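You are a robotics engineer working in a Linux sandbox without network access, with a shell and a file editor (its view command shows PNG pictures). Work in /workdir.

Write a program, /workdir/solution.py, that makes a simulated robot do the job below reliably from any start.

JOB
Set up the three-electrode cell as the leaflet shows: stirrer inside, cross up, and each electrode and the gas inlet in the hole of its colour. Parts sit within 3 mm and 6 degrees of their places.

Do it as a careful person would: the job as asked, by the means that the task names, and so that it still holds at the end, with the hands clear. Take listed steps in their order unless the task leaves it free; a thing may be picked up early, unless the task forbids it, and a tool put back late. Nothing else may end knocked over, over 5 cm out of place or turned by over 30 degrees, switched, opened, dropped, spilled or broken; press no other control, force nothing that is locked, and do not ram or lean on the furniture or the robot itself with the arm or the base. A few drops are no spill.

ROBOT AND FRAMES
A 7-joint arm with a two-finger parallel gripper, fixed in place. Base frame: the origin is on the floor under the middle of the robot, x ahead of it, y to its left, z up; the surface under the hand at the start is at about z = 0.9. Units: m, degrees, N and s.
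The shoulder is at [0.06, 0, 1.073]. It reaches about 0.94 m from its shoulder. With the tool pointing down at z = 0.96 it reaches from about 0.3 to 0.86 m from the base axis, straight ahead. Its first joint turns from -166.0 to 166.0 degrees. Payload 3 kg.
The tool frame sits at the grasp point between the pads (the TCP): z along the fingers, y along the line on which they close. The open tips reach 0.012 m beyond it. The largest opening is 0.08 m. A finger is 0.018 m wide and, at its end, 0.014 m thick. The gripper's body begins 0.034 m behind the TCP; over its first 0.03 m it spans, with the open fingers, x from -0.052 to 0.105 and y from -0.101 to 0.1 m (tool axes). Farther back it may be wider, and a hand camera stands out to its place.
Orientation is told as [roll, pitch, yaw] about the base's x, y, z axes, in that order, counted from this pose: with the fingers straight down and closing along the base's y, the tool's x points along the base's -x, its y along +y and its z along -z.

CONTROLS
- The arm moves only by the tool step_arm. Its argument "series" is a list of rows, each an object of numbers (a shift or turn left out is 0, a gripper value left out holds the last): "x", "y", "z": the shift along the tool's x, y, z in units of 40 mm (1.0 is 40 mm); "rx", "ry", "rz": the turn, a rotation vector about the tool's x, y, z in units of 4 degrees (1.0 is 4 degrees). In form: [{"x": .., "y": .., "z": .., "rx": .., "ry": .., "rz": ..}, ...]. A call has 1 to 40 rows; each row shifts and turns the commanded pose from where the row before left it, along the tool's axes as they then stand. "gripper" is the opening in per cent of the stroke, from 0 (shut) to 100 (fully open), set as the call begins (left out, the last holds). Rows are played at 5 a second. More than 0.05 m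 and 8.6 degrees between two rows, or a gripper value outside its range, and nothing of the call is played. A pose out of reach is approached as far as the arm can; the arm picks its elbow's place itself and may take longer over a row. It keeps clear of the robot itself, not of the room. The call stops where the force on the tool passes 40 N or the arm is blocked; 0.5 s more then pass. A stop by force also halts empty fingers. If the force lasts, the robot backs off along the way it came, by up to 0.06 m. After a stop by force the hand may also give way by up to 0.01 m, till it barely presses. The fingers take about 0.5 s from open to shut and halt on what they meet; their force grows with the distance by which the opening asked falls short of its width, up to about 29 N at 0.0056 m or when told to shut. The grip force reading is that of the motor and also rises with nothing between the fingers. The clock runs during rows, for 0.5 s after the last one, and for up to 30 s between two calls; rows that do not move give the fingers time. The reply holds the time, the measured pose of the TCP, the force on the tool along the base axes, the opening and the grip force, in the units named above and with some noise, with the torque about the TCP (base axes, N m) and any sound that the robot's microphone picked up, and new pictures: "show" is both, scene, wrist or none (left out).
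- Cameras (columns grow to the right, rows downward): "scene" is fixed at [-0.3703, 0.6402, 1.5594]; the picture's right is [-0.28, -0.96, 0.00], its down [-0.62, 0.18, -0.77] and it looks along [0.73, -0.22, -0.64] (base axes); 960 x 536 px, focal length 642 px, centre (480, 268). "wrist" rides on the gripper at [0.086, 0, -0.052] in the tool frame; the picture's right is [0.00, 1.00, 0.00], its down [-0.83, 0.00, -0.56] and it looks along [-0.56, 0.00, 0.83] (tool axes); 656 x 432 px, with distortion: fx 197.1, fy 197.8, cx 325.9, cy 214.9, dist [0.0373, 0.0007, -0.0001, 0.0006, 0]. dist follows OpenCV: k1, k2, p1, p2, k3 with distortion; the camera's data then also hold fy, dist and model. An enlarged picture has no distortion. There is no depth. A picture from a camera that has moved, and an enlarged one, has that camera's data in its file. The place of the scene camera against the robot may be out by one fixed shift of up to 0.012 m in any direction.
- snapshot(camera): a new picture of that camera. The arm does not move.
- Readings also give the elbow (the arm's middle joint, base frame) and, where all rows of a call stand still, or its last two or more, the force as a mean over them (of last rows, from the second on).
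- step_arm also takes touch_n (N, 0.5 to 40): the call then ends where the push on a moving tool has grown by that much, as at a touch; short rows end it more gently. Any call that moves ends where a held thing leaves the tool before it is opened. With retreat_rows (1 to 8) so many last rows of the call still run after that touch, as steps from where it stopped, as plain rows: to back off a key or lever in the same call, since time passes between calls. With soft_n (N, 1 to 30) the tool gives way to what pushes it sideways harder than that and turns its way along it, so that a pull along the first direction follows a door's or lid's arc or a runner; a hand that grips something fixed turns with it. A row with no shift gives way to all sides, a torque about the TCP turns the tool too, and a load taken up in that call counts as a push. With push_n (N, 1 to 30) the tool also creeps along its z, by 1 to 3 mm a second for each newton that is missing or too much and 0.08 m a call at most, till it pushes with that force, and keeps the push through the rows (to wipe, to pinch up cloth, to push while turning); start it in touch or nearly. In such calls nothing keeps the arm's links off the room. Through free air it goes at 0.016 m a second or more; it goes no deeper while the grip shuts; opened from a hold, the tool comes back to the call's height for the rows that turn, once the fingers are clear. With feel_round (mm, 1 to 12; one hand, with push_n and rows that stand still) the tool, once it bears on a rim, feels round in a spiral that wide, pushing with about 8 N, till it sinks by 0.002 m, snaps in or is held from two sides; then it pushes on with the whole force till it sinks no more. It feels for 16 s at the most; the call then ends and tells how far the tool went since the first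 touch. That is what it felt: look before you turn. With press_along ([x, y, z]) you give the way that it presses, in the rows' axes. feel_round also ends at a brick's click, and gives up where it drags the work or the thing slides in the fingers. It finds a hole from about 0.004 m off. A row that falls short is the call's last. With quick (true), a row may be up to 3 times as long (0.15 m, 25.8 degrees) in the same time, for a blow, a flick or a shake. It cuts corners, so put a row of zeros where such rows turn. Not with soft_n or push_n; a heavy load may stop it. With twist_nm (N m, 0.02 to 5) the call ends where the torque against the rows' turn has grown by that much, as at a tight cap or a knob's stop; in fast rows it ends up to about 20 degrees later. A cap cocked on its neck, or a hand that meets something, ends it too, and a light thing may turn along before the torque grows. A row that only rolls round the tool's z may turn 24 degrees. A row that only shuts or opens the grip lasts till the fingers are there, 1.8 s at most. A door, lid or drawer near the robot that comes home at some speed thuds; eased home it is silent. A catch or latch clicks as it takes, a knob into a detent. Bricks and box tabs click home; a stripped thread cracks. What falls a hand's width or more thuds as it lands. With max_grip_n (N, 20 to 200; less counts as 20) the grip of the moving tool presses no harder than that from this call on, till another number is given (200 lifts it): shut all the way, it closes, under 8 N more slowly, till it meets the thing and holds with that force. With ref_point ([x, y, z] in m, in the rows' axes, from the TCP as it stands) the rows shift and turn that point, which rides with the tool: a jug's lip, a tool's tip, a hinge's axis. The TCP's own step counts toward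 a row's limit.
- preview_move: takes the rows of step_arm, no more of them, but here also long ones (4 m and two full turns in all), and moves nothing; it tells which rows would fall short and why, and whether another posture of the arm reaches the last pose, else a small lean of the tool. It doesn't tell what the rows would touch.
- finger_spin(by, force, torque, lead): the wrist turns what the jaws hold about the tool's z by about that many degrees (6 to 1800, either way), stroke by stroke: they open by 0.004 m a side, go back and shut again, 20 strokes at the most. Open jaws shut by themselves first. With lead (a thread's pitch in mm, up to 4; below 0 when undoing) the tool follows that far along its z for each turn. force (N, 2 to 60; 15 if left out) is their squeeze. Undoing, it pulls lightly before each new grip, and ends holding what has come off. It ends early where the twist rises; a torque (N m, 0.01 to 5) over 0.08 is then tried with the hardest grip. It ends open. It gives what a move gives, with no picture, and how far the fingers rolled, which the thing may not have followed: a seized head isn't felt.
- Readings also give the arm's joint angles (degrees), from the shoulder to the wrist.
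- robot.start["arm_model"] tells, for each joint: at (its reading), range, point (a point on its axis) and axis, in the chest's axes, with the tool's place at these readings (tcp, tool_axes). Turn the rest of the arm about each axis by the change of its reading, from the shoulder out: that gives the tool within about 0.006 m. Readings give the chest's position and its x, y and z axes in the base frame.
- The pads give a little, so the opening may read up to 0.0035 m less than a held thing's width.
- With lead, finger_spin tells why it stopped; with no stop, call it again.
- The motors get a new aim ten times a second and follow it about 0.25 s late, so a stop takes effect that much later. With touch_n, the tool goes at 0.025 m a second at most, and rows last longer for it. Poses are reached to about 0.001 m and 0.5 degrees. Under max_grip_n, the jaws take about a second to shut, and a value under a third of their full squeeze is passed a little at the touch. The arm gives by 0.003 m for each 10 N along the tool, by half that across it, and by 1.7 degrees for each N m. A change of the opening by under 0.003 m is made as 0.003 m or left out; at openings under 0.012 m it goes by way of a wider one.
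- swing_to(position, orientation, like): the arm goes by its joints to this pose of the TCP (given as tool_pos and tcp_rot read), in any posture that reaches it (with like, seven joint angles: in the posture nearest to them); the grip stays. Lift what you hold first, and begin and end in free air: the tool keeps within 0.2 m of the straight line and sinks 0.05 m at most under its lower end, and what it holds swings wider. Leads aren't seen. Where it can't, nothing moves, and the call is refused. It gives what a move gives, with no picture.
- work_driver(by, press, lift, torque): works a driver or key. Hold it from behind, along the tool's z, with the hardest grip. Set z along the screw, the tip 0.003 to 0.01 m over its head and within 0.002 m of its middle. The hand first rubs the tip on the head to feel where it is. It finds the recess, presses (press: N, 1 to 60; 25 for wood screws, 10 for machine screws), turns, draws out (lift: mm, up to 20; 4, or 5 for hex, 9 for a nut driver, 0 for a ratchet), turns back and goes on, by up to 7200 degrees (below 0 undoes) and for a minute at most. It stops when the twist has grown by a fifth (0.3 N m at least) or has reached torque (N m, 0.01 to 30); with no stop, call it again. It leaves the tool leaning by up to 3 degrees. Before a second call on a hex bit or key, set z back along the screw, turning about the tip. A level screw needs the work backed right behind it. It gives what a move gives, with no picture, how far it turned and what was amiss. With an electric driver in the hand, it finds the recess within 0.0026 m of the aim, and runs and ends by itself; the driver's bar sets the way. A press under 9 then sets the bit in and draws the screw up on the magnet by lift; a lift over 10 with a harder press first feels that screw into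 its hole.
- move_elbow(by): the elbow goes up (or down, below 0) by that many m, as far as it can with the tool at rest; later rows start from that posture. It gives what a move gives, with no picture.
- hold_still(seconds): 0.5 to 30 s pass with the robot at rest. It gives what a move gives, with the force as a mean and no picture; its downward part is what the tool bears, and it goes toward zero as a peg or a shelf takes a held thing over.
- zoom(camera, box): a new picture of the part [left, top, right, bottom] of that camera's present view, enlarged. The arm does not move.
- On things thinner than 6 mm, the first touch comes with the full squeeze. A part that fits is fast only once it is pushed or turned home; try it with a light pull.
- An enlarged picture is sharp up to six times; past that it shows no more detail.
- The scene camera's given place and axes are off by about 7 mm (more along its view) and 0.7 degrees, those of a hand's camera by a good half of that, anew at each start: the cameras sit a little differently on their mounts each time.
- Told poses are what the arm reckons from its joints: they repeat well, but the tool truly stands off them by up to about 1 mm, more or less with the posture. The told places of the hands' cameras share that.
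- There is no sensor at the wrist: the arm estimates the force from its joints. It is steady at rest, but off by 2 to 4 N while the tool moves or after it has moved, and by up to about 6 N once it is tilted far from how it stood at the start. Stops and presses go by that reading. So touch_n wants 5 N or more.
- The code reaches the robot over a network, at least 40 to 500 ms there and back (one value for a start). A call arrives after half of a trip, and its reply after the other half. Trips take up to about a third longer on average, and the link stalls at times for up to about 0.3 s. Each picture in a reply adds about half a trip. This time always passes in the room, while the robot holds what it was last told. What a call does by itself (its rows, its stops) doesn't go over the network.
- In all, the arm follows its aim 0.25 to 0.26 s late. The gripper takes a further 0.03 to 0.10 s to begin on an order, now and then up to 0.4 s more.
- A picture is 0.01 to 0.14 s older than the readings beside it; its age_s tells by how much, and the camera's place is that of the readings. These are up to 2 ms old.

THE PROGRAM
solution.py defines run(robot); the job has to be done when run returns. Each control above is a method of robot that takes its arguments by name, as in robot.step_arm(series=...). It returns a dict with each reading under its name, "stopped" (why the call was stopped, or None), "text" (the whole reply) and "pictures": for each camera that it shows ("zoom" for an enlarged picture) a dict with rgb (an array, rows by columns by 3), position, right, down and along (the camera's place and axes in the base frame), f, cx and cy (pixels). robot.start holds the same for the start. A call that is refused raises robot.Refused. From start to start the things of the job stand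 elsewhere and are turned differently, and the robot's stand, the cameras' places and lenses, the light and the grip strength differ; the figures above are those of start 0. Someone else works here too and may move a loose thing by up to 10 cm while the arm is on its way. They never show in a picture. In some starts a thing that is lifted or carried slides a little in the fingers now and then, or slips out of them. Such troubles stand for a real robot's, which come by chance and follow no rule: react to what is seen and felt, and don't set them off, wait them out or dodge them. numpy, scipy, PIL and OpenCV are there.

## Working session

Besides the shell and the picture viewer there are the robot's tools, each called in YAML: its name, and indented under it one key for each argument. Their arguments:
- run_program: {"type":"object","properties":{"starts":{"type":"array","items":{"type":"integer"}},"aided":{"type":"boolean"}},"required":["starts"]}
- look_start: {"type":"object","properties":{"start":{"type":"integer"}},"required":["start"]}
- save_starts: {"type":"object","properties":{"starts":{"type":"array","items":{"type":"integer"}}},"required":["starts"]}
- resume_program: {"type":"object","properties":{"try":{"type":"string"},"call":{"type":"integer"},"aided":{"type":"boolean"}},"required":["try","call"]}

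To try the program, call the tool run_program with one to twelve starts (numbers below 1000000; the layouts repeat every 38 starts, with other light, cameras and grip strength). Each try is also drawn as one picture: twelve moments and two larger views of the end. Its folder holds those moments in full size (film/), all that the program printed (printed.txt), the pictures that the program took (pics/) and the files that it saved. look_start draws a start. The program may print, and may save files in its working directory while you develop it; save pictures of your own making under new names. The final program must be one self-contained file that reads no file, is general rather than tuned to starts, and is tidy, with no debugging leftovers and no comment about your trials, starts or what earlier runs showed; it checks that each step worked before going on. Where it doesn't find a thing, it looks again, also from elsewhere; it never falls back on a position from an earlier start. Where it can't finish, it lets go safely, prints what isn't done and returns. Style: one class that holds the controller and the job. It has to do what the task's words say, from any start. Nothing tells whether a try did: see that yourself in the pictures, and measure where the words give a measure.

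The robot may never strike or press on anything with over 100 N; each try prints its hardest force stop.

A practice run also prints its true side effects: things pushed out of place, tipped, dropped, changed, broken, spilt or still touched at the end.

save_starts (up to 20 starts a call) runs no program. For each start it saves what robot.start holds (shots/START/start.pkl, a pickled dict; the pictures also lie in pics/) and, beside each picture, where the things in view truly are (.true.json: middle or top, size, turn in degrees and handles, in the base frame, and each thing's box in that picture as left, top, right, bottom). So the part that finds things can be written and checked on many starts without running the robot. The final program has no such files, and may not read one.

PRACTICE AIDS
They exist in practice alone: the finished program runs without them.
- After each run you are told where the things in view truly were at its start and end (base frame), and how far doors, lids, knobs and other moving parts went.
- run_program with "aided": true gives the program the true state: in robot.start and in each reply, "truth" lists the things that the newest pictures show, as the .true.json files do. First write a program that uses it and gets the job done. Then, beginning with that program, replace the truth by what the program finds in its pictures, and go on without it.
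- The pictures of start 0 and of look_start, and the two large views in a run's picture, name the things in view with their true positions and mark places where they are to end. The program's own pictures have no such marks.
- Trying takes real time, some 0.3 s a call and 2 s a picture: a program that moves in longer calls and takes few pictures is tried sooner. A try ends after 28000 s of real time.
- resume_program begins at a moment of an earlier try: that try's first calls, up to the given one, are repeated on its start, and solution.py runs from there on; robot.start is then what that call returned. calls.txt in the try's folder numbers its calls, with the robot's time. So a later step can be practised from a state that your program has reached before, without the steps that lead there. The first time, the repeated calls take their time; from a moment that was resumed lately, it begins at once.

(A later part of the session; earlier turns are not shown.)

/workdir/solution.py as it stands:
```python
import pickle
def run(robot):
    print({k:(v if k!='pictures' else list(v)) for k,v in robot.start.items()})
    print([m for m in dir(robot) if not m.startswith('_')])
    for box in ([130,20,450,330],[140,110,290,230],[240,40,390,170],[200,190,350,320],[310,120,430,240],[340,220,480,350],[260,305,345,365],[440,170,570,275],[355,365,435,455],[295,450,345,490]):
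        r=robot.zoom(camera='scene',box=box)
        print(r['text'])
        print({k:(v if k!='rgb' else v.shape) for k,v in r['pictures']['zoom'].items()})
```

View /tmp/m_a.png

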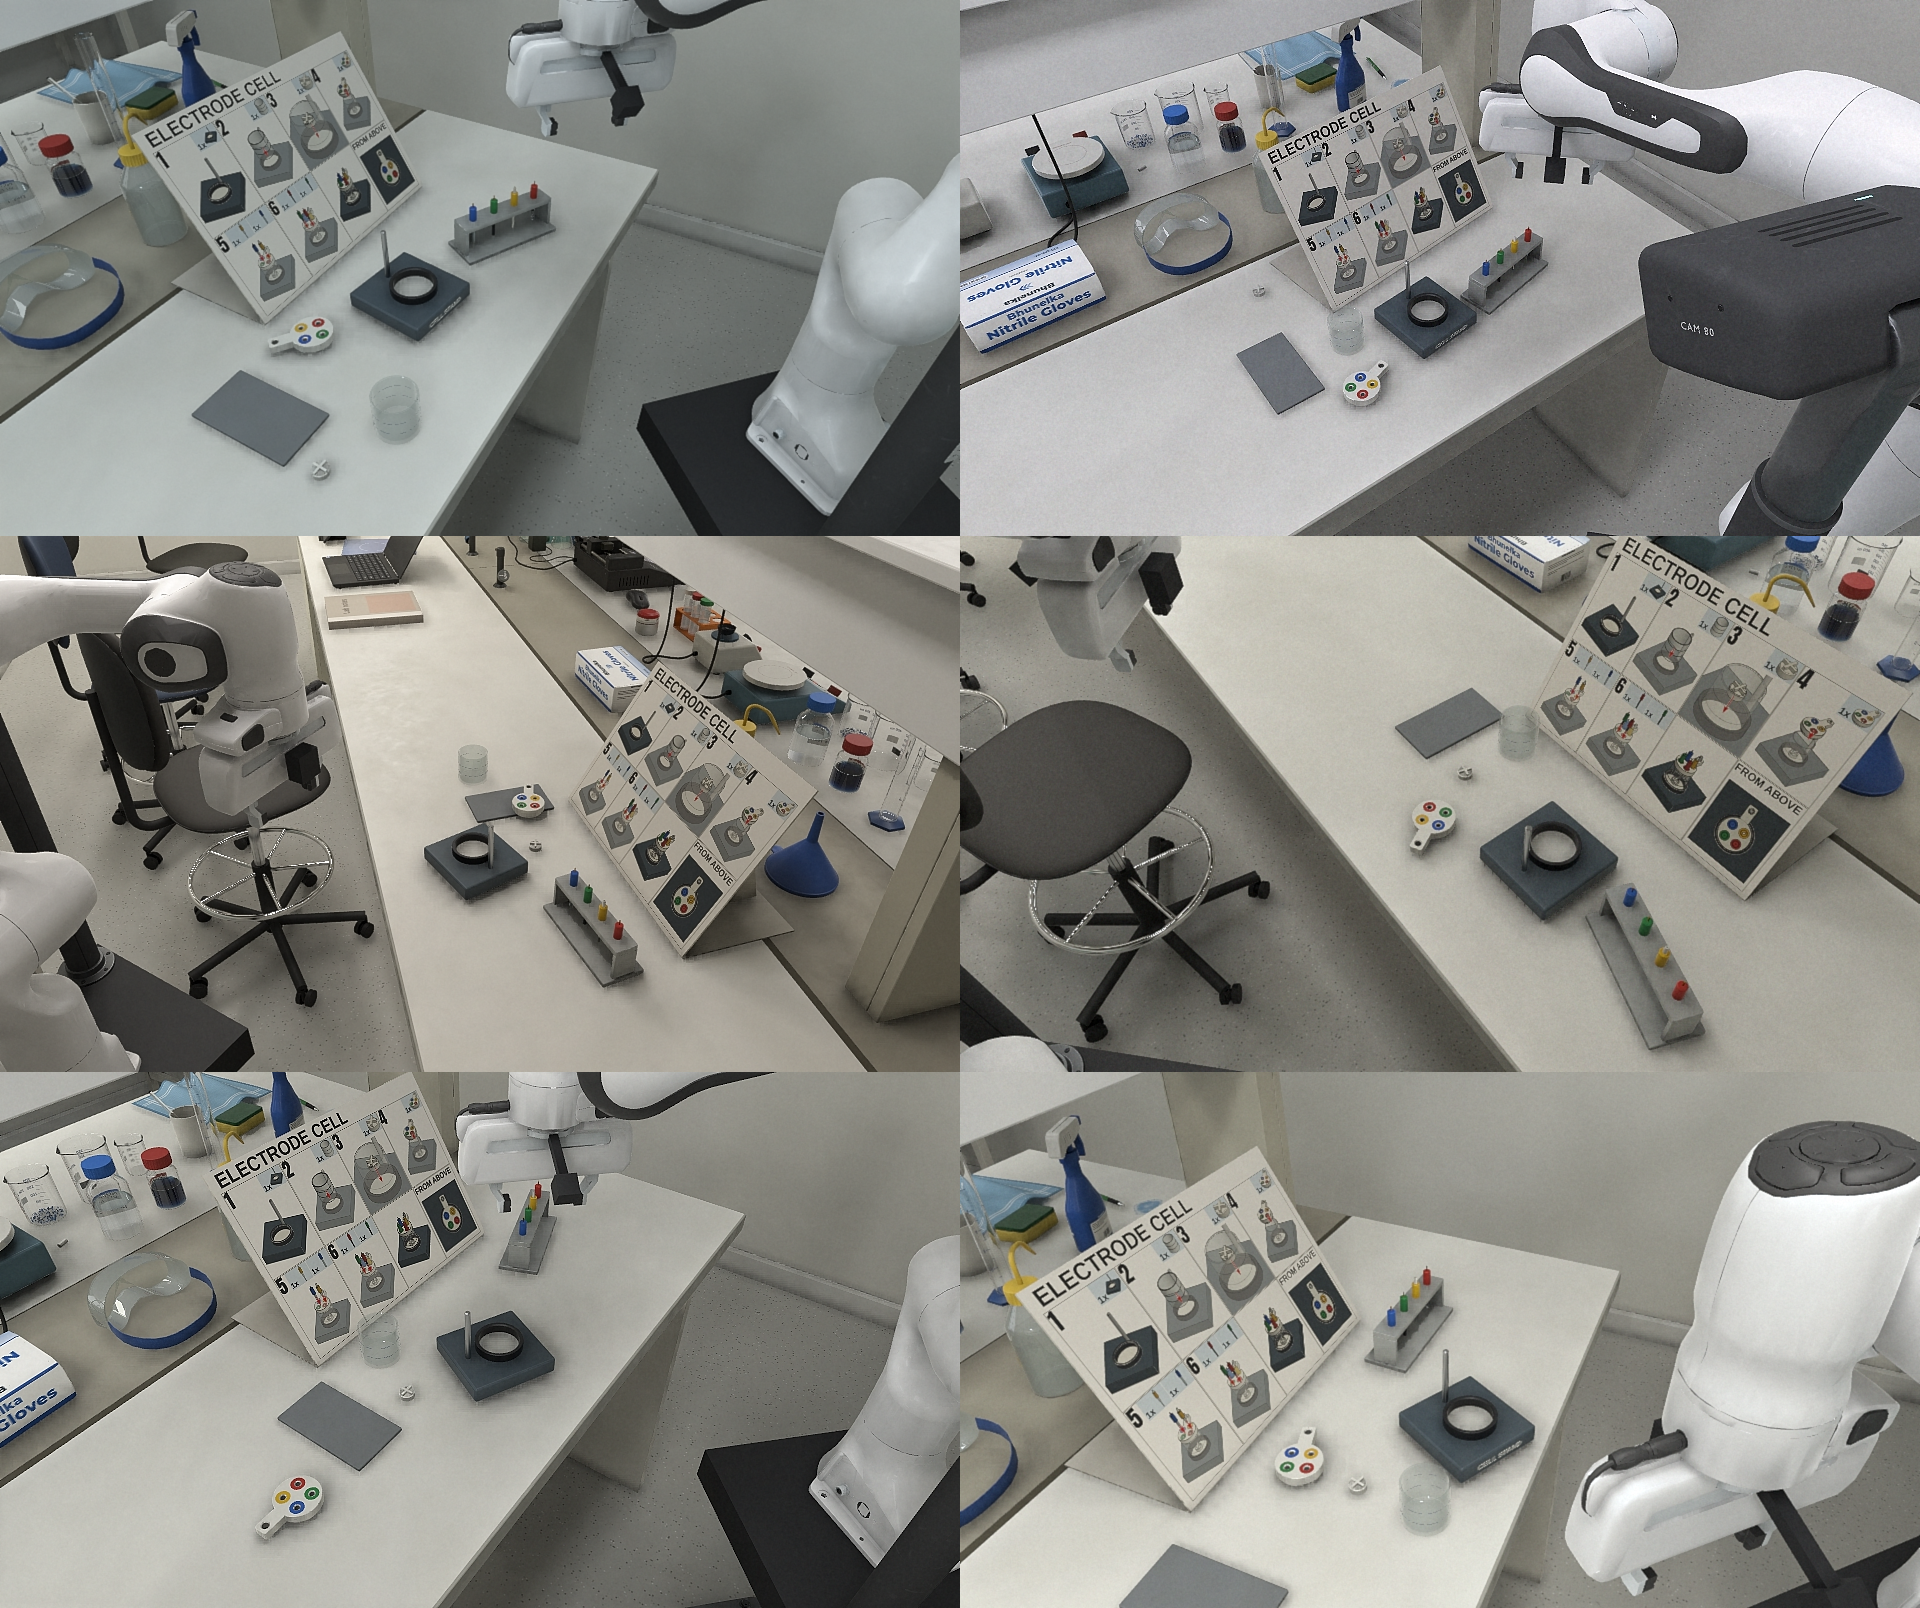

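View /tmp/m_b.png

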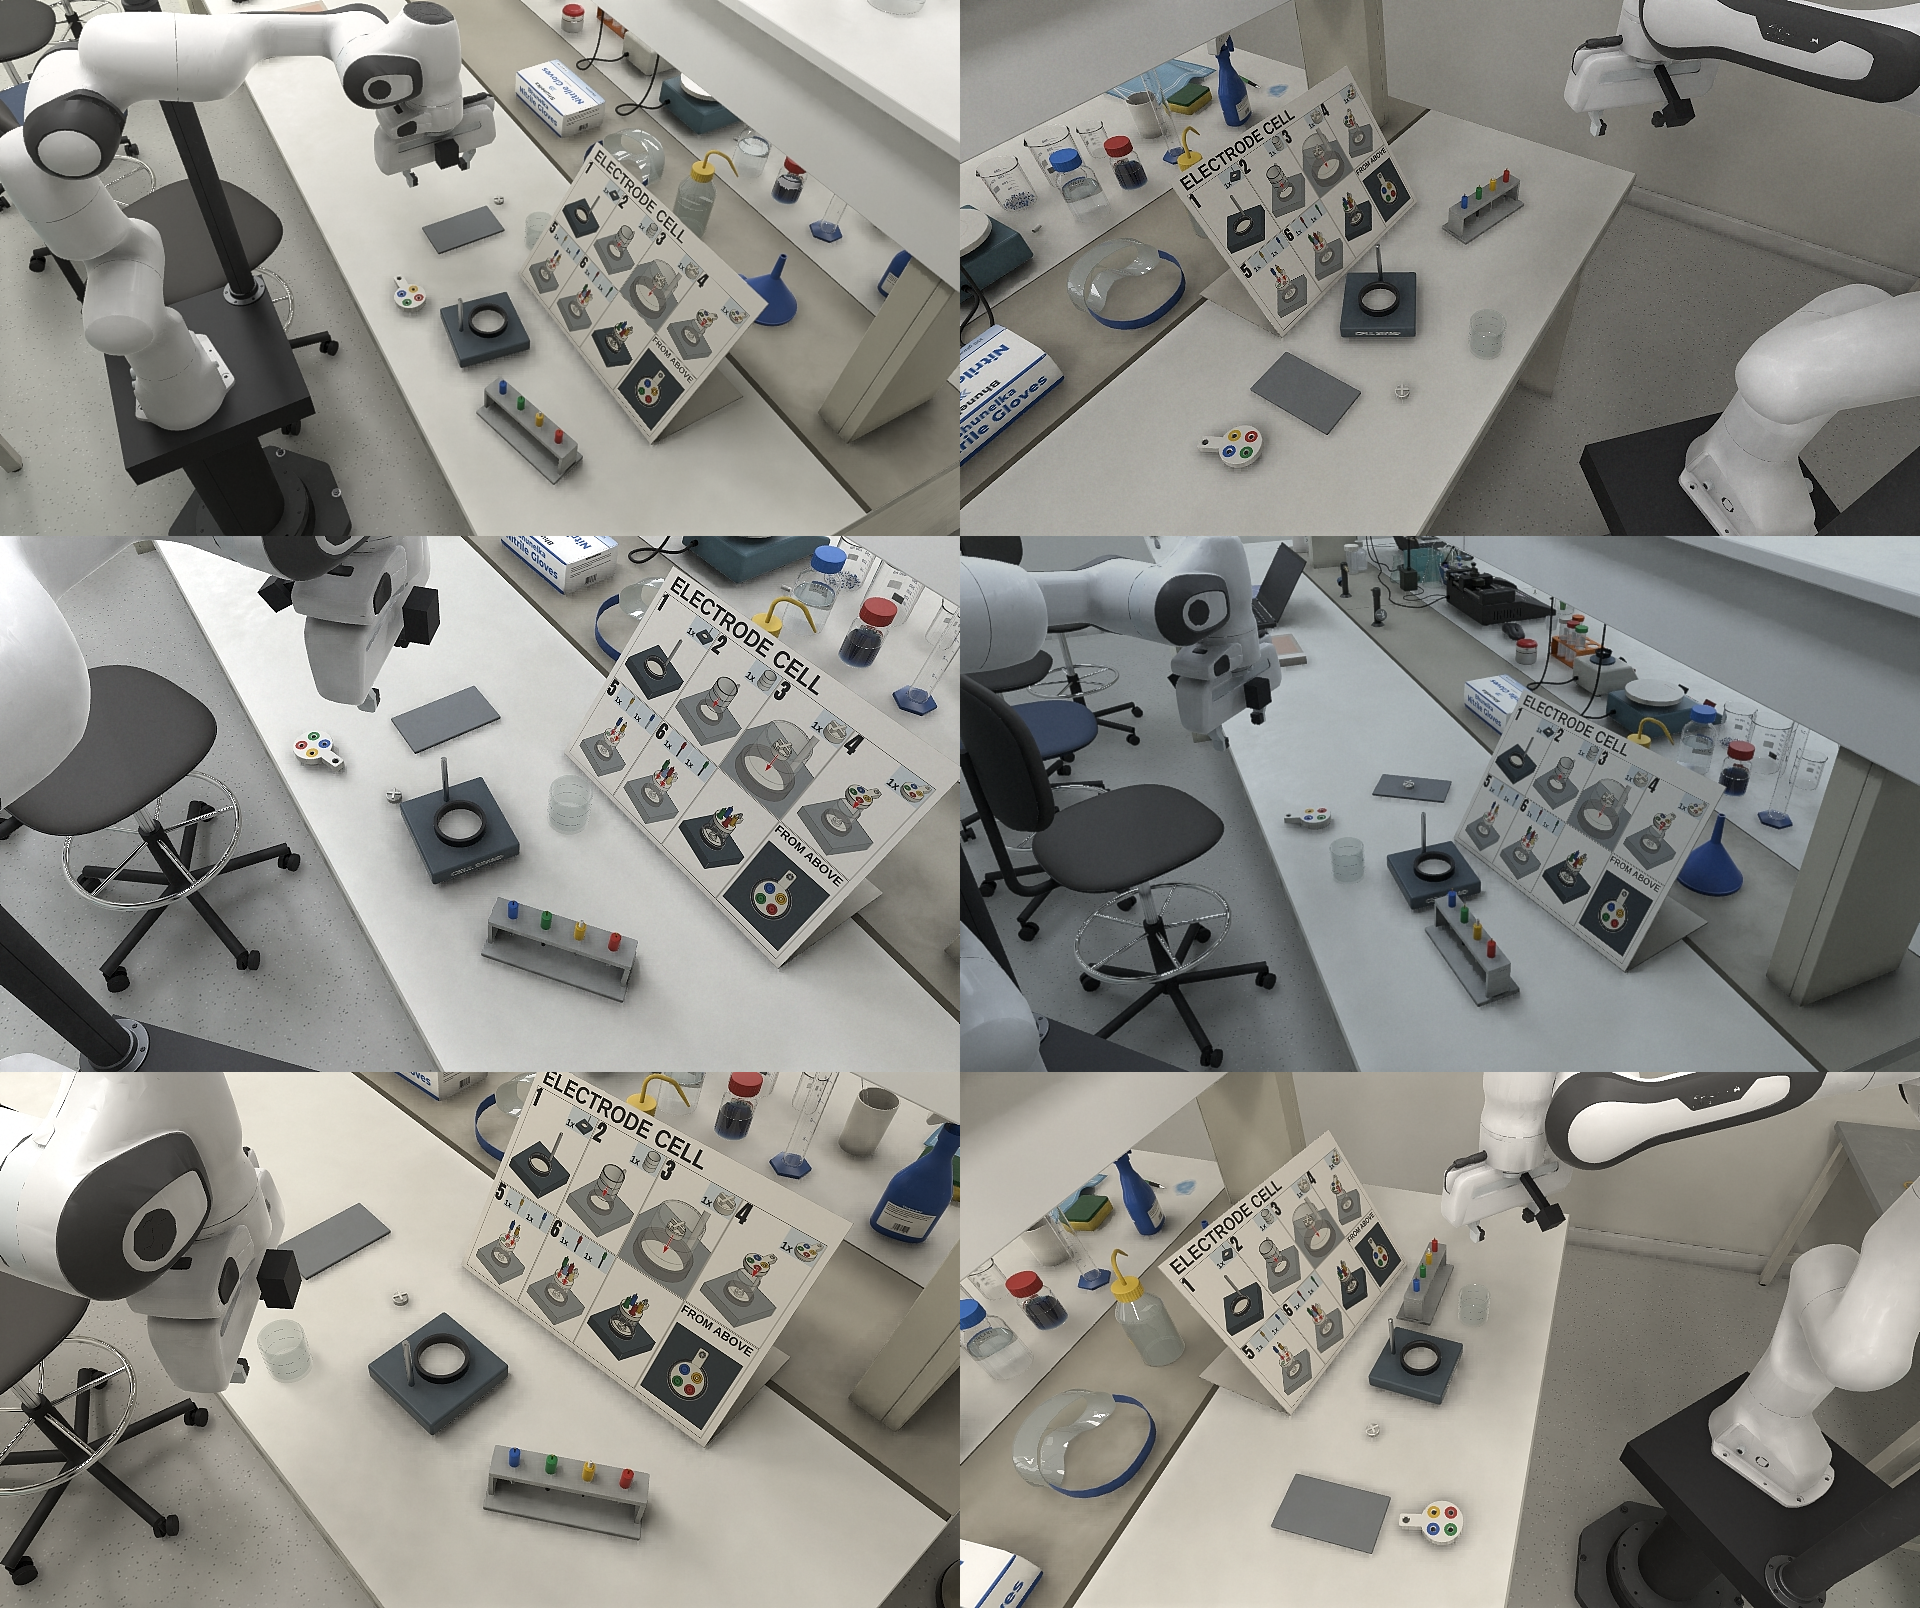

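View /tmp/m_c.png

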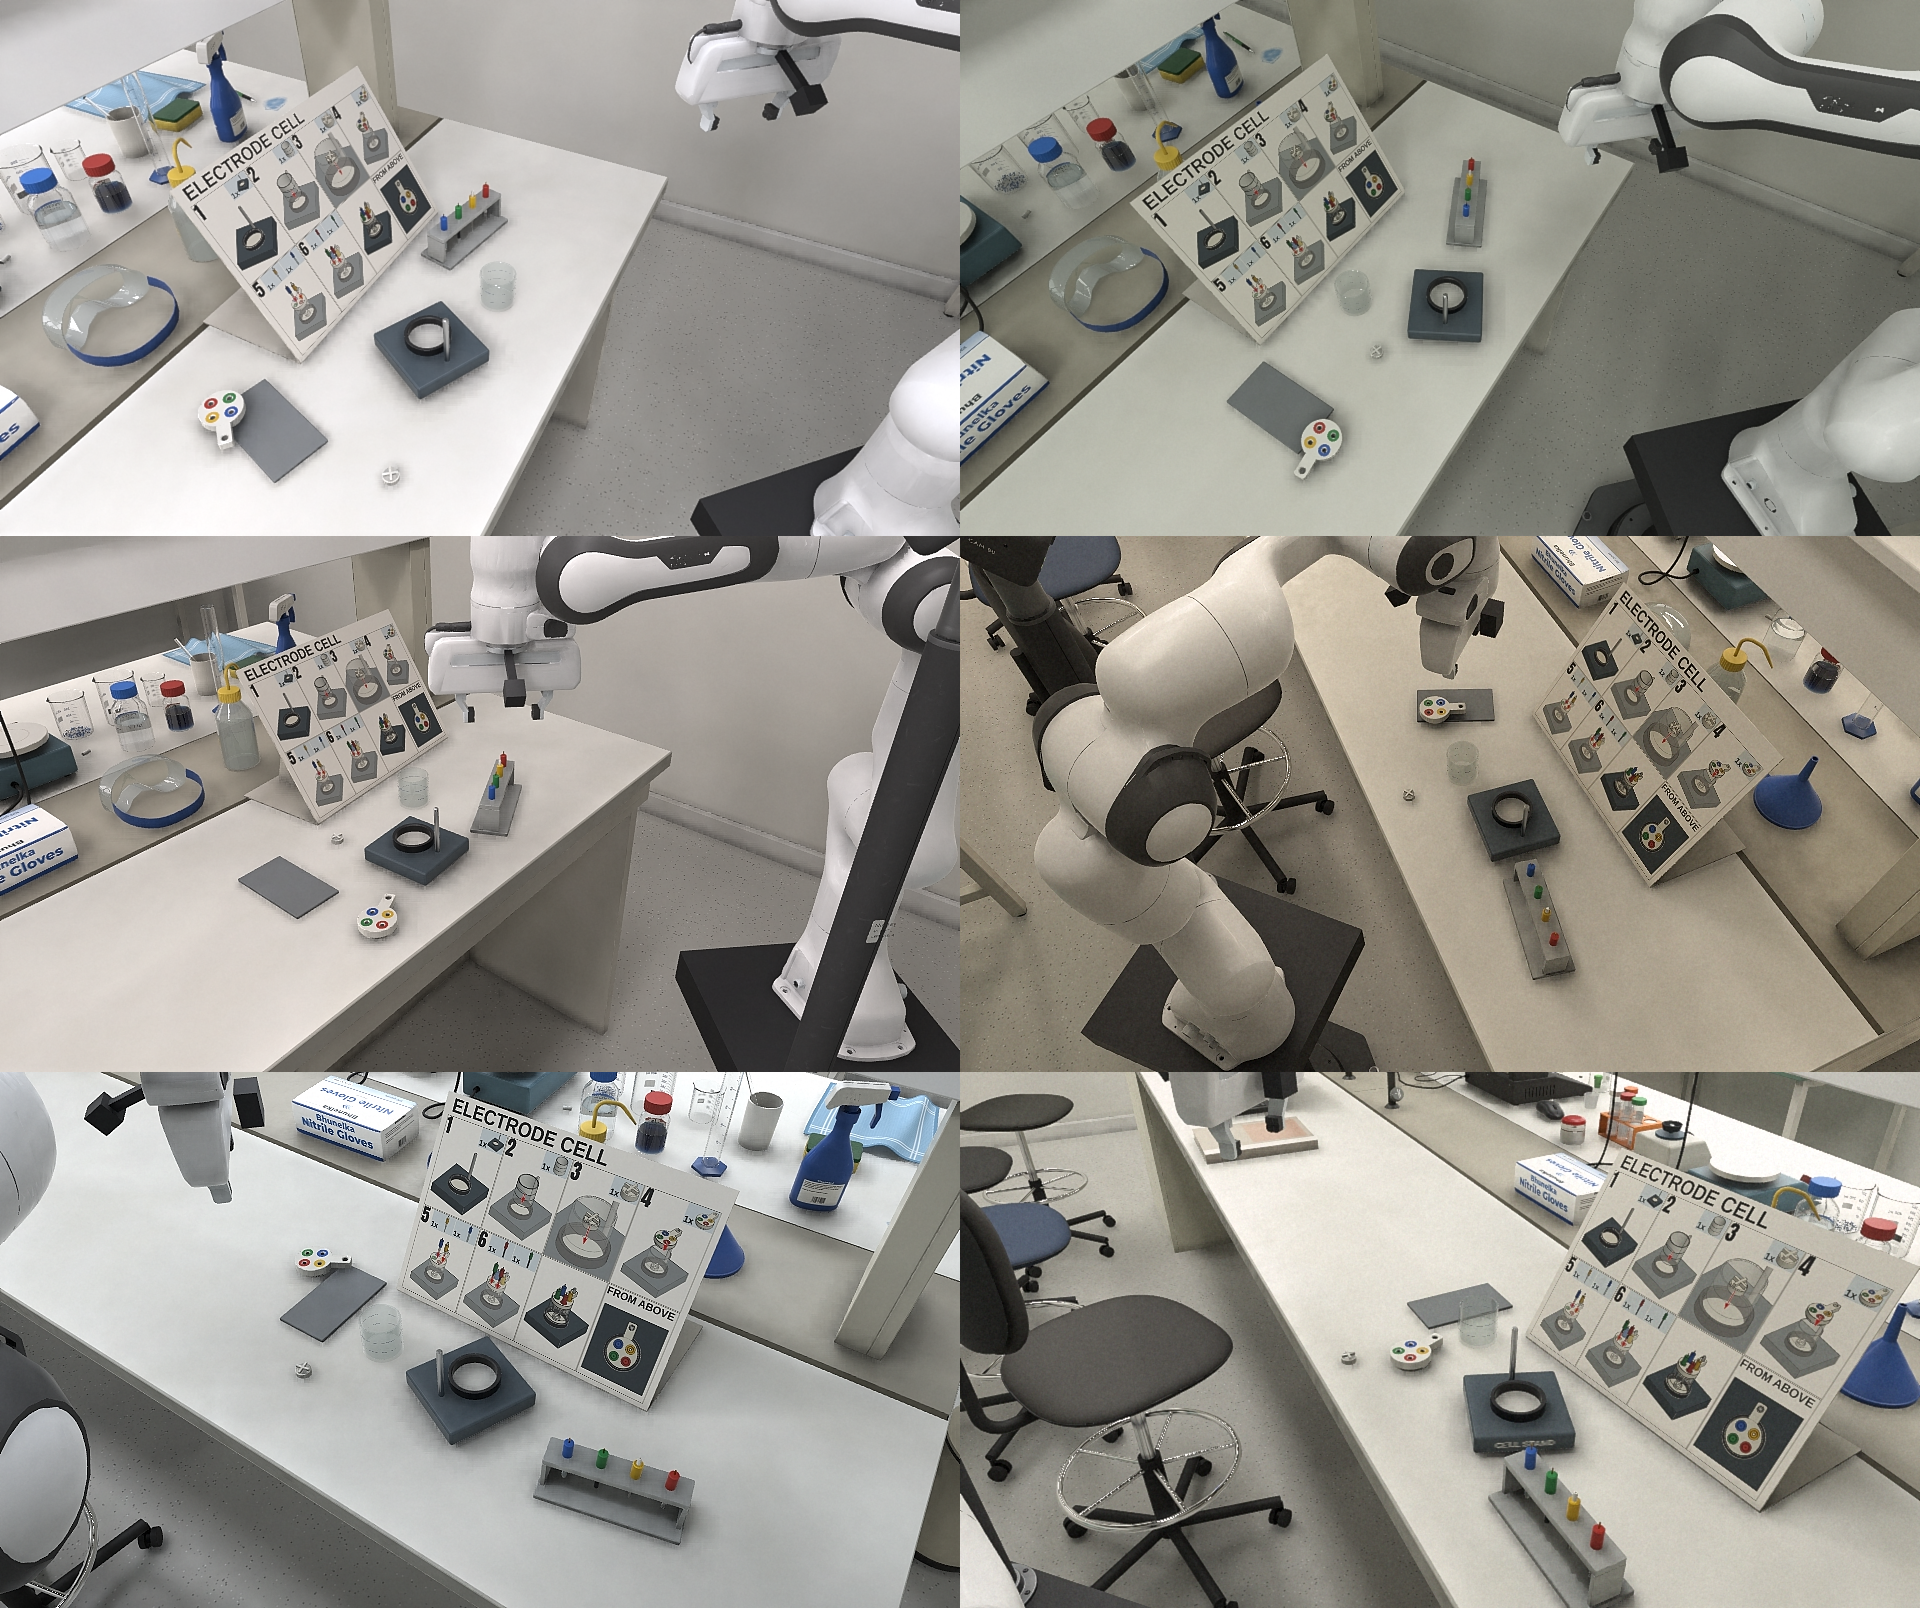

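```bash
cd /workdir; python3 - <<'EOF'
import json,pickle,numpy as np
names={}
for i in range(20):
    for c in ('scene','wrist'):
        t=json.load(open(f'/workdir/shots/{i}/pics/000_{c}.true.json'))['things']
        for x in t:
            names.setdefault(x['name'],{})[i]=(x['centre'],x['size'],x['yaw'],x['tilt'])
for n,v in names.items():
    print(n,len(v),set(tuple(a[1]) for a in v.values()))
    if len(v)<10: print(v)
s=pickle.load(open(f'/workdir/shots/3/start.pkl','rb'))
print({k:v for k,v in s['pictures']['wrist'].items() if k!='rgb'})
print(s.keys())
EOF
```

```text
cell stand 20 {(0.124, 0.13, 0.114)}
glass cell 20 {(0.058, 0.058, 0.06)}
stirrer disc 20 {(0.022, 0.022, 0.013)}
cell lid 19 {(0.059, 0.088, 0.019)}
reference electrode 20 {(0.012, 0.012, 0.078)}
working electrode 20 {(0.012, 0.012, 0.078)}
gas inlet 20 {(0.012, 0.012, 0.08)}
counter electrode 20 {(0.012, 0.012, 0.078)}
electrode holder 12 {(0.176, 0.068, 0.06)}
electrode cell leaflet 4 {(0.42, 0.193, 0.265)}
{4: ([0.501, 0.713, 1.033], [0.42, 0.193, 0.265], -45.0, 0), 6: ([0.399, 0.754, 1.033], [0.42, 0.193, 0.265], 2.0, 0), 11: ([0.627, 0.642, 1.033], [0.42, 0.193, 0.265], -55.0, 0), 15: ([0.536, 0.607, 1.033], [0.42, 0.193, 0.265], -45.0, 0)}
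lid rest 6 {(0.084, 0.15, 0.006)}
{4: ([0.172, 0.766, 0.903], [0.084, 0.15, 0.006], -45.0, 0), 6: ([0.03, 0.613, 0.903], [0.084, 0.15, 0.006], 0.0, 0), 8: ([0.136, 0.73, 0.903], [0.084, 0.15, 0.006], -45.0, 0), 15: ([0.175, 0.655, 0.903], [0.084, 0.15, 0.006], -67.0, 0), 16: ([0.278, 0.66, 0.903], [0.084, 0.15, 0.006], -45.0, 0), 18: ([0.172, 0.695, 0.903], [0.084, 0.15, 0.006], -45.0, 0)}
{'position': array([-0.092 ,  0.4846,  1.2812]), 'right': array([-1.0e-04,  1.0e+00, -1.7e-03]), 'down': array([0.8273, 0.0011, 0.5617]), 'along': array([ 0.5617, -0.0013, -0.8273]), 'f': 197.1, 'cx': 325.9, 'cy': 214.9, 'fy': 197.8, 'dist': array([ 0.0373,  0.0007, -0.0001,  0.0006,  0.    ]), 'model': 'radial', 'age_s': 0.053}
dict_keys(['stopped', 'text', 't', 'tool_pos', 'tcp_rot', 'force', 'ft_torque', 'grip_width', 'finger_force', 'joint angles', 'elbow', 'chest position', 'chest axes', 'pictures', 'arm_model'])
```

```bash
mkdir -p /workdir/dev && cd /workdir && cat > dev/base.py <<'EOF'
import numpy as np, cv2, pickle, time
from scipy.spatial.transform import Rotation as Rot
R0=np.diag([-1.,1.,-1.])
def ori(roll,pitch,yaw): return Rot.from_euler('xyz',[roll,pitch,yaw],degrees=True).as_matrix()@R0
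class B:
    def __init__(s,robot):
        s.r=robot; s.log=[]; s.take(robot.start); s.cp=s.p.copy(); s.cR=s.R.copy()
        s.truth={t['name']:t for t in robot.start.get('truth',[])}
    def take(s,r):
        s.last=r
        if 'tool_pos' in r:
            s.p=np.array(r['tool_pos']); s.R=ori(*r['tcp_rot'])
        for t in r.get('truth',[]):
            if hasattr(s,'truth'): s.truth[t['name']]=t
        return r
    def rows(s,p,R,step=0.045,ang=8.0,frm=None):
        p0,Ra=frm or (s.cp,s.cR)
        rv=Rot.from_matrix(Ra.T@R).as_rotvec(); d=np.array(p)-p0
        n=max(1,int(np.ceil(max(np.linalg.norm(d)/step,np.degrees(np.linalg.norm(rv))/ang))))
        out=[]
        for i in range(n):
            Ri=Ra@Rot.from_rotvec(rv*i/n).as_matrix()
            t=Ri.T@d/n/0.04; w=np.degrees(rv)/n/4
            out.append(dict(x=t[0],y=t[1],z=t[2],rx=w[0],ry=w[1],rz=w[2]))
        return [{k:float(v) for k,v in o.items()} for o in out]
    def go(s,p,R=None,step=0.045,hold=1,**kw):
        R=s.cR if R is None else R
        rows=s.rows(p,R,step)+[{'x':0.0}]*hold
        for i in range(0,len(rows),40):
            r=s.take(s.r.step_arm(series=rows[i:i+40],**kw))
            if r['stopped']: break
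        s.cp=np.array(p,float); s.cR=R
        e=(s.p-s.cp)*1000; ea=np.degrees(Rot.from_matrix(s.R@R.T).as_rotvec())
        print('go',np.round(p,4),'err',e.round(1),ea.round(1),'F',r['force'],'w',r['grip_width'],r['finger_force'],'t',r['t'],r['stopped'] or '')
        if r['stopped']: s.cp=s.p.copy(); s.cR=s.R.copy(); print(r['text'])
        return r
    def grip(s,w,**kw):
        r=s.take(s.r.step_arm(series=[{'x':0.0}]*3,gripper=float(np.clip(w/0.08*100,0,100)),**kw))
        print('grip',w,r['grip_width'],r['finger_force'],r['force'],r['stopped'] or '')
        return r
    def snap(s,cam,tag=''):
        r=s.r.snapshot(camera=cam); pic=r['pictures'][cam]; s.take(r)
        s.keep(tag,cam,pic); return pic
    def keep(s,tag,cam,pic):
        d={k:v for k,v in pic.items() if k!='rgb'}; d.update(tag=tag,cam=cam,p=s.p.copy(),R=s.R.copy(),truth=dict(s.truth))
        s.log.append(d); pickle.dump(s.log,open('log.pkl','wb'))
    def zoom_at(s,cam,X,z,tag=''):
        if cam=='wrist':
            C=s.p+s.R@np.array([0.086,0,-0.052]); A=s.R@np.array([[0,1,0],[-0.8266,0,-0.5627],[-0.5627,0,0.8266]]).T
            q=A.T@(np.array(X)-C); u=q[:2]/q[2]; r2=u@u; u=u*(1+0.0373*r2+0.0007*r2*r2); uv=u*197.4+[325.9,214.9]; W,H=656,432
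        else:
            c=s.r.start['pictures']['scene'] if 'scene' in s.r.start.get('pictures',{}) else s.scene
            q=np.array([c['right'],c['down'],c['along']])@(np.array(X)-c['position']); uv=q[:2]/q[2]*c['f']+[c['cx'],c['cy']]; W,H=960,536
        w,h=W/z/2,H/z/2
        uv=np.clip(uv,[w,h],[W-w,H-h])
        r=s.r.zoom(camera=cam,box=[float(uv[0]-w),float(uv[1]-h),float(uv[0]+w),float(uv[1]+h)])
        pic=r['pictures']['zoom']; s.keep(tag,cam,pic); return pic
    def view(s,X,dist,yaw,pitch=0):
        R=ori(0,pitch,yaw); al=R@np.array([-0.5627,0,0.8266])
        return np.array(X)-al*dist-R@np.array([0.086,0,-0.052]),R
EOF
cat > dev/e1.py <<'EOF'
def run(robot):
    b=B(robot); T=b.truth
    lid=np.array(T['cell lid']['centre']); st=np.array(T['cell stand']['centre']); gl=np.array(T['glass cell']['centre']); sd=np.array(T['stirrer disc']['centre'])
    ho=np.array(T['electrode holder']['centre'])
    def v(X,dist,yaw,pitch,z,tag):
        p,R=b.view(X,dist,yaw,pitch)
        b.go(p,R); pic=b.zoom_at('wrist',X,z,tag)
        print(tag,b.last['joint angles'],pic['f'],pic['cx'],pic['cy'],pic['rgb'].shape)
    b.go([0.2,0.5,1.2],ori(0,0,60))
    v(lid,0.24,60,0,5,'lid'); 
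    v(lid,0.24,130,0,5,'lid'); 
    v(lid,0.24,10,0,5,'lid'); 
    v(lid,0.2,60,34,5,'lid'); 
    v(sd,0.14,80,0,6,'stir')
    v(sd,0.12,80,30,6,'stir')
    v(sd,0.14,160,0,6,'stir')
    v(sd,0.14,80,-20,6,'stir')
    b.go(b.cp+[0,0,0.1])
    v(gl,0.22,80,0,5,'glass')
    v(gl,0.2,80,34,5,'glass')
    v(gl,0.22,160,0,5,'glass')
    b.go(b.cp+[0,0,0.1])
    v(st,0.26,80,0,4,'stand')
    v(st,0.26,0,0,4,'stand')
    v(st,0.25,60,34,4,'stand')
    v(ho+[0,0,0.03],0.22,30,0,4,'holder')
    v(ho+[0,0,0.03],0.22,-40,0,4,'holder')
    v(ho+[0,0,0.03],0.22,30,34,4,'holder')
    b.go([0.25,0.5,1.33],ori(0,25,55))
    b.snap('wrist','survey'); b.snap('scene','survey')
    b.grip(0.012)
    b.snap('wrist','fingers')
    b.zoom_at('wrist',b.p,4,'fingers')
    b.go([0.25,0.45,1.05],ori(0,0,0))
    b.zoom_at('scene',b.p+[0,0,0.04],4,'hand')
    b.go([0.25,0.45,1.05],ori(0,0,90))
    b.zoom_at('scene',b.p+[0,0,0.04],3,'hand')
EOF
cat dev/base.py dev/e1.py > solution.py
```

```text
(no output)
```

run_program:
  starts: [0]
  aided: true

```text
start 0: the program ran to its end; ended at 64 s after 47 calls; force stops 1, the hardest at 57 N; side effects: none; picture: runs/003_start0/film.png
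truly, at the start (base frame, m): cell stand middle [0.325, 0.544, 0.957], turned -52.0 degrees; glass cell middle [0.112, 0.605, 0.93], turned 64.0 degrees; stirrer disc middle [0.071, 0.702, 0.907], turned 132.0 degrees; cell lid middle [0.284, 0.706, 0.909], turned 8.0 degrees; reference electrode middle [0.423, 0.42, 0.953], turned -73.0 degrees; working electrode middle [0.434, 0.382, 0.953], turned -73.0 degrees; gas inlet middle [0.446, 0.343, 0.954], turned -73.0 degrees; counter electrode middle [0.457, 0.305, 0.953], turned -73.0 degrees; electrode holder middle [0.44, 0.363, 0.93], turned -73.0 degrees
truly, at the end (base frame, m): cell stand middle [0.325, 0.544, 0.957], turned -52.0 degrees; glass cell middle [0.112, 0.605, 0.93], turned 64.0 degrees; stirrer disc middle [0.071, 0.702, 0.907], turned 132.0 degrees; cell lid middle [0.284, 0.706, 0.909], turned 8.0 degrees; reference electrode middle [0.423, 0.42, 0.953], turned -73.0 degrees; working electrode middle [0.434, 0.382, 0.953], turned -73.0 degrees; gas inlet middle [0.446, 0.343, 0.954], turned -73.0 degrees; counter electrode middle [0.457, 0.305, 0.953], turned -73.0 degrees; electrode holder middle [0.44, 0.363, 0.93], turned -73.0 degrees; lid rest middle [0.172, 0.766, 0.903], turned -45.0 degrees; electrode cell leaflet middle [0.549, 0.674, 1.033], turned -45.0 degrees
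s so far: 1, the hardest at 57 N
stopped in row 5: the force on the tool passed its limit at 57 N (the readings are from after the stop); the commanded pose is now the measured one
stir [102.9, 39.8, -9.2, 88.3, -59.2, 36.1, 29.2] 1217.7 -136.0 1141.7 (437, 656, 3)
go [0.0385 0.7775 1.0458] err [-0.1 -0.7 -1.8] [ 0.9 -0.5 -0.4] F [1.9, -1.7, -2.4] w 0.0745 0.1 t 24.3 
go [0.1054 0.5678 1.0599] err [-2.4 -1.7 -3.9] [ 0.8 -0.6 -0.5] F [-1.4, 0.7, -1.1] w 0.0745 0.1 t 26.8 
glass [83.4, 3.8, 2.4, 116.3, -0.7, 59.1, 6.7] 989.3 332.2 210.1 (437, 656, 3)
go [0.1192 0.6457 1.0388] err [-1.  -1.4 -2.7] [ 0.8 -0.6 -0.4] F [-2.1, 1.3, 0.9] w 0.0745 0.1 t 29.0 
glass [84.1, 50.3, -0.1, 45.1, 2.4, 117.6, 5.0] 989.3 329.0 219.0 (437, 656, 3)
go [0.1475 0.5921 1.0599] err [-1.6 -2.  -2.7] [ 0.9 -0.5 -0.5] F [-0.7, 0.0, -0.6] w 0.0745 0.0 t 32.3 
glass [71.9, 8.6, 10.4, 110.0, -2.3, 60.6, -76.2] 989.3 327.5 213.2 (437, 656, 3)
go [0.1475 0.5921 1.1599] err [-2.4 -3.2 -2.8] [ 0.8 -0.5 -0.6] F [-1.0, -1.0, -0.5] w 0.0745 0.2 t 34.0 
go [0.3145 0.4846 1.1199] err [-3.  -4.  -2.2] [ 0.8 -0.3 -0.4] F [-0.3, 0.2, -0.9] w 0.0745 0.0 t 37.0 
stand [59.0, -3.2, 3.3, 115.5, 0.3, 66.8, -17.4] 793.5 332.1 210.7 (437, 656, 3)
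go [0.2647 0.544  1.1199] err [-2.8 -3.6 -1.8] [ 0.7 -0.6 -0.6] F [0.1, -0.6, 0.7] w 0.0745 0.1 t 40.3 
stand [60.8, 2.8, 9.0, 108.2, -0.8, 68.1, 70.7] 793.1 321.4 213.8 (437, 656, 3)
go [0.3456 0.5796 1.1158] err [-7.2 -6.6  0.3] [ 1.8 -2.4 -4. ] F [-2.6, 1.4, 1.6] w 0.0745 0.1 t 43.3 
stand [59.3, 53.0, 11.5, 28.6, -4.5, 129.8, 11.1] 793.1 335.3 212.5 (437, 656, 3)
go [0.4073 0.3441 1.0899] err [-21.5  -9.6  -6.1] [ 1.8 -2.1 -3.9] F [-2.0, 1.0, 0.1] w 0.0745 0.0 t 46.2 
holder [40.8, -15.9, 4.8, 134.7, 1.1, 58.5, 18.7] 793.5 326.5 162.1 (437, 656, 3)
go [0.411  0.3873 1.0899] err [-18.2  -9.6  -4.3] [ 1.9 -2.2 -3.9] F [-1.2, -0.1, -0.3] w 0.0745 0.0 t 49.1 
holder [33.6, -10.0, 14.5, 128.1, 2.3, 58.7, 90.8] 793.9 272.4 196.2 (437, 656, 3)
go [0.4757 0.3836 1.0888] err [-18.9 -14.1  -1.2] [ 1.7 -2.1 -3.8] F [-3.3, 0.5, 1.1] w 0.0745 0.1 t 52.2 
holder [30.4, 18.8, 11.1, 89.2, 5.0, 102.4, 15.3] 793.5 326.5 155.9 (437, 656, 3)
go [0.25 0.5  1.33] err [-21.4  -7.   -6.9] [ 1.8 -2.6 -3.8] F [-1.8, 1.2, 1.7] w 0.0745 0.1 t 54.9 
grip 0.012 0.0123 0.0 [-2.0, 1.2, 1.8] 
go [0.25 0.45 1.05] err [-12.    1.6  -8.5] [ 1.7 -2.3 -3.7] F [0.6, 0.4, 0.0] w 0.0123 0.0 t 60.0 
go [0.25 0.45 1.05] err [-12.8   2.2  -8.7] [ 1.9 -2.4 -3.7] F [0.4, -0.1, 0.5] w 0.0123 0.0 t 63.5
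```

```bash
cd /workdir; head -32 runs/003_start0/printed.txt | cut -c1-220; ls runs/003_start0/pics | grep png | tr '\n' ' '
```

```text
go [0.2 0.5 1.2] err [ 0.   0.2 -0.2] [0.  0.  0.2] F [-0.8, 0.0, -0.1] w 0.0801 0.2 t 2.4 
go [0.2595 0.6635 1.0554] err [ 0.4 -0.2 -0.4] [-0.1  0.   0.1] F [-1.0, -0.9, -0.7] w 0.0801 0.0 t 4.5 
lid [70.4, 26.8, 3.6, 83.6, -1.7, 69.7, 14.1] 989.9 326.5 216.6 (437, 656, 3)
go [0.3155 0.6684 1.0554] err [0.2 0.1 0. ] [-0.1  0.  -0.1] F [-2.7, -0.8, 0.0] w 0.0801 0.0 t 7.4 
lid [59.2, 32.6, 13.6, 75.2, -7.7, 73.2, -56.9] 989.9 328.1 217.4 (437, 656, 3)
go [0.2357 0.6975 1.0554] err [-0.4  0.  -0.3] [ 0.1 -0.1 -0.1] F [0.1, -0.1, 0.1] w 0.0801 0.1 t 11.7 
lid [78.1, 32.5, -3.0, 74.5, 1.7, 72.9, 65.1] 989.3 329.0 217.4 (437, 656, 3)
go [0.3047 0.7418 1.0178] err [-44.  -29.8  23. ] [ 12.5 -18.  -30.4] F [-1.5, 0.9, 0.6] w 0.0801 0.1 t 13.6 
lid [71.7, 61.5, 2.3, 24.6, 4.4, 105.4, 45.7] 989.9 363.8 176.6 (437, 656, 3)
go [0.0723 0.7091 0.9707] err [  0.  102.9 -37.8] [ 12.5 -17.9 -30.4] F [0.6, 1.0, -0.8] w 0.0801 0.1 t 16.2 
stir [94.7, 58.1, -2.8, 51.2, -20.1, 65.7, 51.6] 1239.2 1892.7 1198.2 (437, 656, 3)
go [0.0779 0.741  0.9386] err [-0.3 75.4 -8.6] [ 35.6 -28.6 -26.7] F [0.0, 0.9, -1.6] w 0.0801 0.1 t 17.5 
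stir [93.1, 74.6, -1.2, 20.7, -16.4, 82.1, 45.8] 1240.5 1891.4 1249.2 (437, 656, 3)
go [0.0642 0.7045 0.9707] err [-33.8  87.4 -25.4] [ 37.1 -26.3 -28.5] F [-6.7, 26.1, 22.7] w 0.0756 0.1 t 20.9 
stir [100.7, 43.4, -4.8, 81.1, -54.5, 43.1, 5.3] 1239.2 -932.1 1265.2 (437, 656, 3)
go [0.0684 0.6872 0.9694] err [-29.9  90.3 -23.6] [  2.9 -43.6  23.6] F [-3.0, -16.1, 12.2] w 0.0745 0.1 t 22.6 stopped in row 5: the force on the tool passed its limit at 57 N (the readings are from after the stop); the
t: 22.6
tool_pos: [0.0385, 0.7775, 0.9458]
tcp_rot: [-45.4, -15.3, 119.3]
force: [-3.0, -16.1, 12.2]
ft_torque: [-0.61, 1.14, 0.6]
grip_width: 0.0745
finger_force: 0.1
joint angles: [102.9, 39.8, -9.2, 88.3, -59.2, 36.1, 29.2]
elbow: [0.014, 0.261, 1.2641]
joints allow a turn about the tool's z of: [120.0, -240.0]
chest position: [0.0004, -0.0, 1.0732]
chest axes: [[1.0, 0.0001, -0.0003], [-0.0001, 1.0, 0.0002], [0.0003, -0.0002, 1.0]]
stops so far: 1, the hardest at 57 N
stopped in row 5: the force on the tool passed its limit at 57 N (the readings are from after the stop); the commanded pose is now the measured one
stir [102.9, 39.8, -9.2, 88.3, -59.2, 36.1, 29.2] 1217.7 -136.0 1141.7 (437, 656, 3)
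go [0.0385 0.7775 1.0458] err [-0.1 -0.7 -1.8] [ 0.9 -0.5 -0.4] F [1.9, -1.7, -2.4] w 0.0745 0.1 t 24.3 
000_scene.png 000_wrist.png 003_zoom.png 006_zoom.png 008_zoom.png 011_zoom.png 013_zoom.png 015_zoom.png 018_zoom.png 020_zoom.png 024_zoom.png 026_zoom.png 029_zoom.png 032_zoom.png 035_zoom.png 037_zoom.png 040_zoom.png 042_zoom.png 045_zoom.png 047_wrist.png 048_scene.png 050_wrist.png 051_zoom.png 053_zoom.png 056_zoom.png 
```

View /workdir/runs/003_start0/film.png

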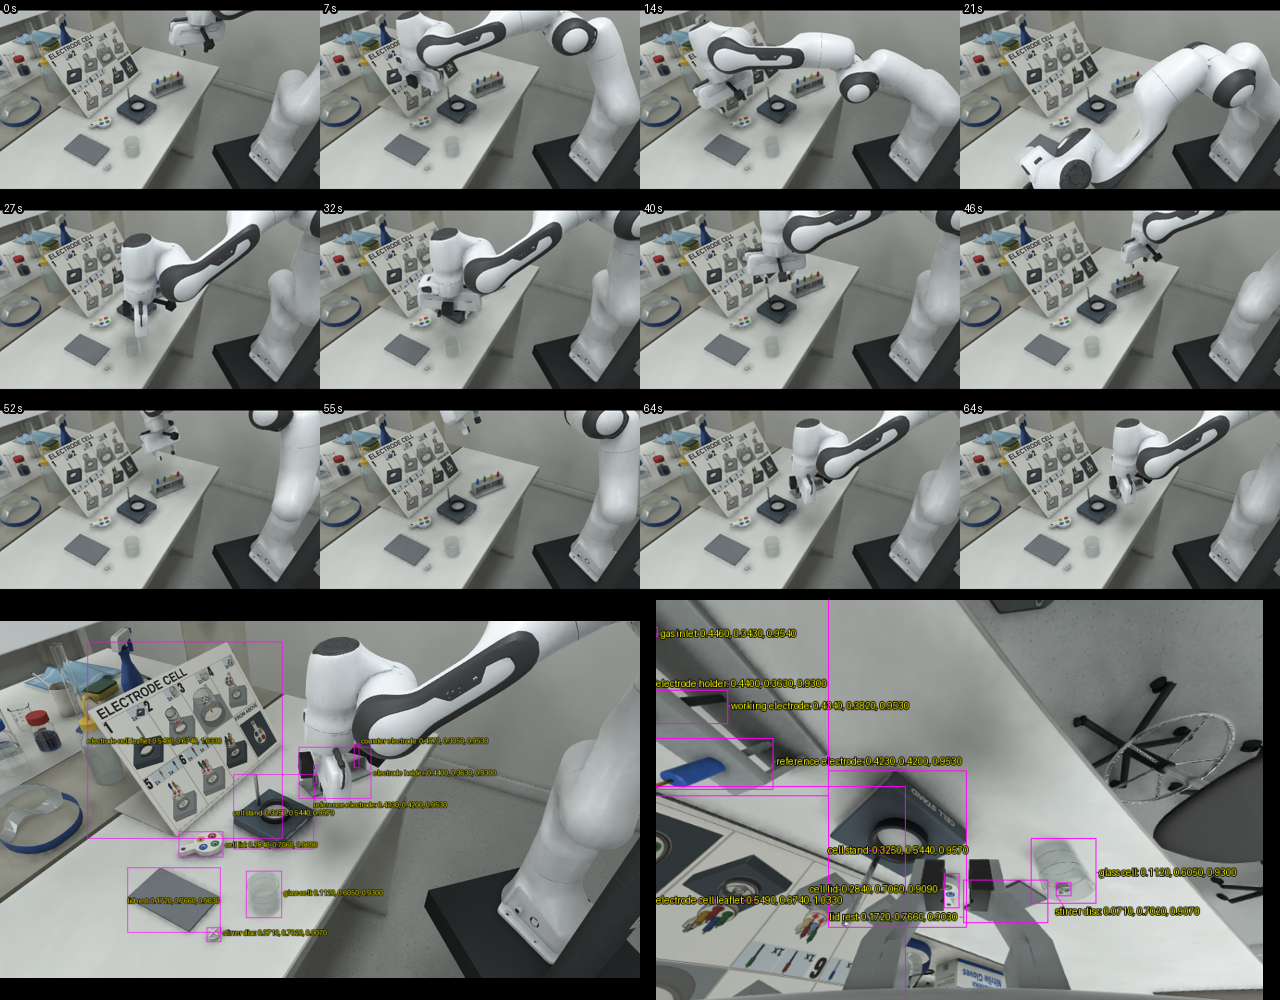

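```bash
cd /workdir; cat > dev/mont.py <<'EOF'
import cv2, numpy as np, sys
def mont(files,out,cols=3,w=656,h=437):
    ims=[]
    for f in files:
        im=cv2.imread(f) if isinstance(f,str) else f
        s=min(w/im.shape[1],h/im.shape[0]); im=cv2.resize(im,None,fx=s,fy=s,interpolation=cv2.INTER_AREA if s<1 else cv2.INTER_CUBIC)
        c=np.zeros((h,w,3),np.uint8); c[:im.shape[0],:im.shape[1]]=im[:h,:w]
        if isinstance(f,str): cv2.putText(c,f.split('/')[-1][:-4],(4,14),0,0.5,(0,255,255),1)
        ims.append(c)
    while len(ims)%cols: ims.append(np.zeros((h,w,3),np.uint8))
    cv2.imwrite(out,np.vstack([np.hstack(ims[i:i+cols]) for i in range(0,len(ims),cols)]))
if __name__=='__main__':
    import glob
    d=sys.argv[1]; cols=int(sys.argv[2]); w=int(sys.argv[3])
    fs=[glob.glob(f'{d}/pics/{int(n):03d}_*.png')[0] for n in sys.argv[4:]]
    mont(fs,'/tmp/m.png',cols,w,w*2//3)
EOF
python3 dev/mont.py runs/003_start0 3 656 3 6 8 24 26 29 32 37 40
```

```text
(no output)
```

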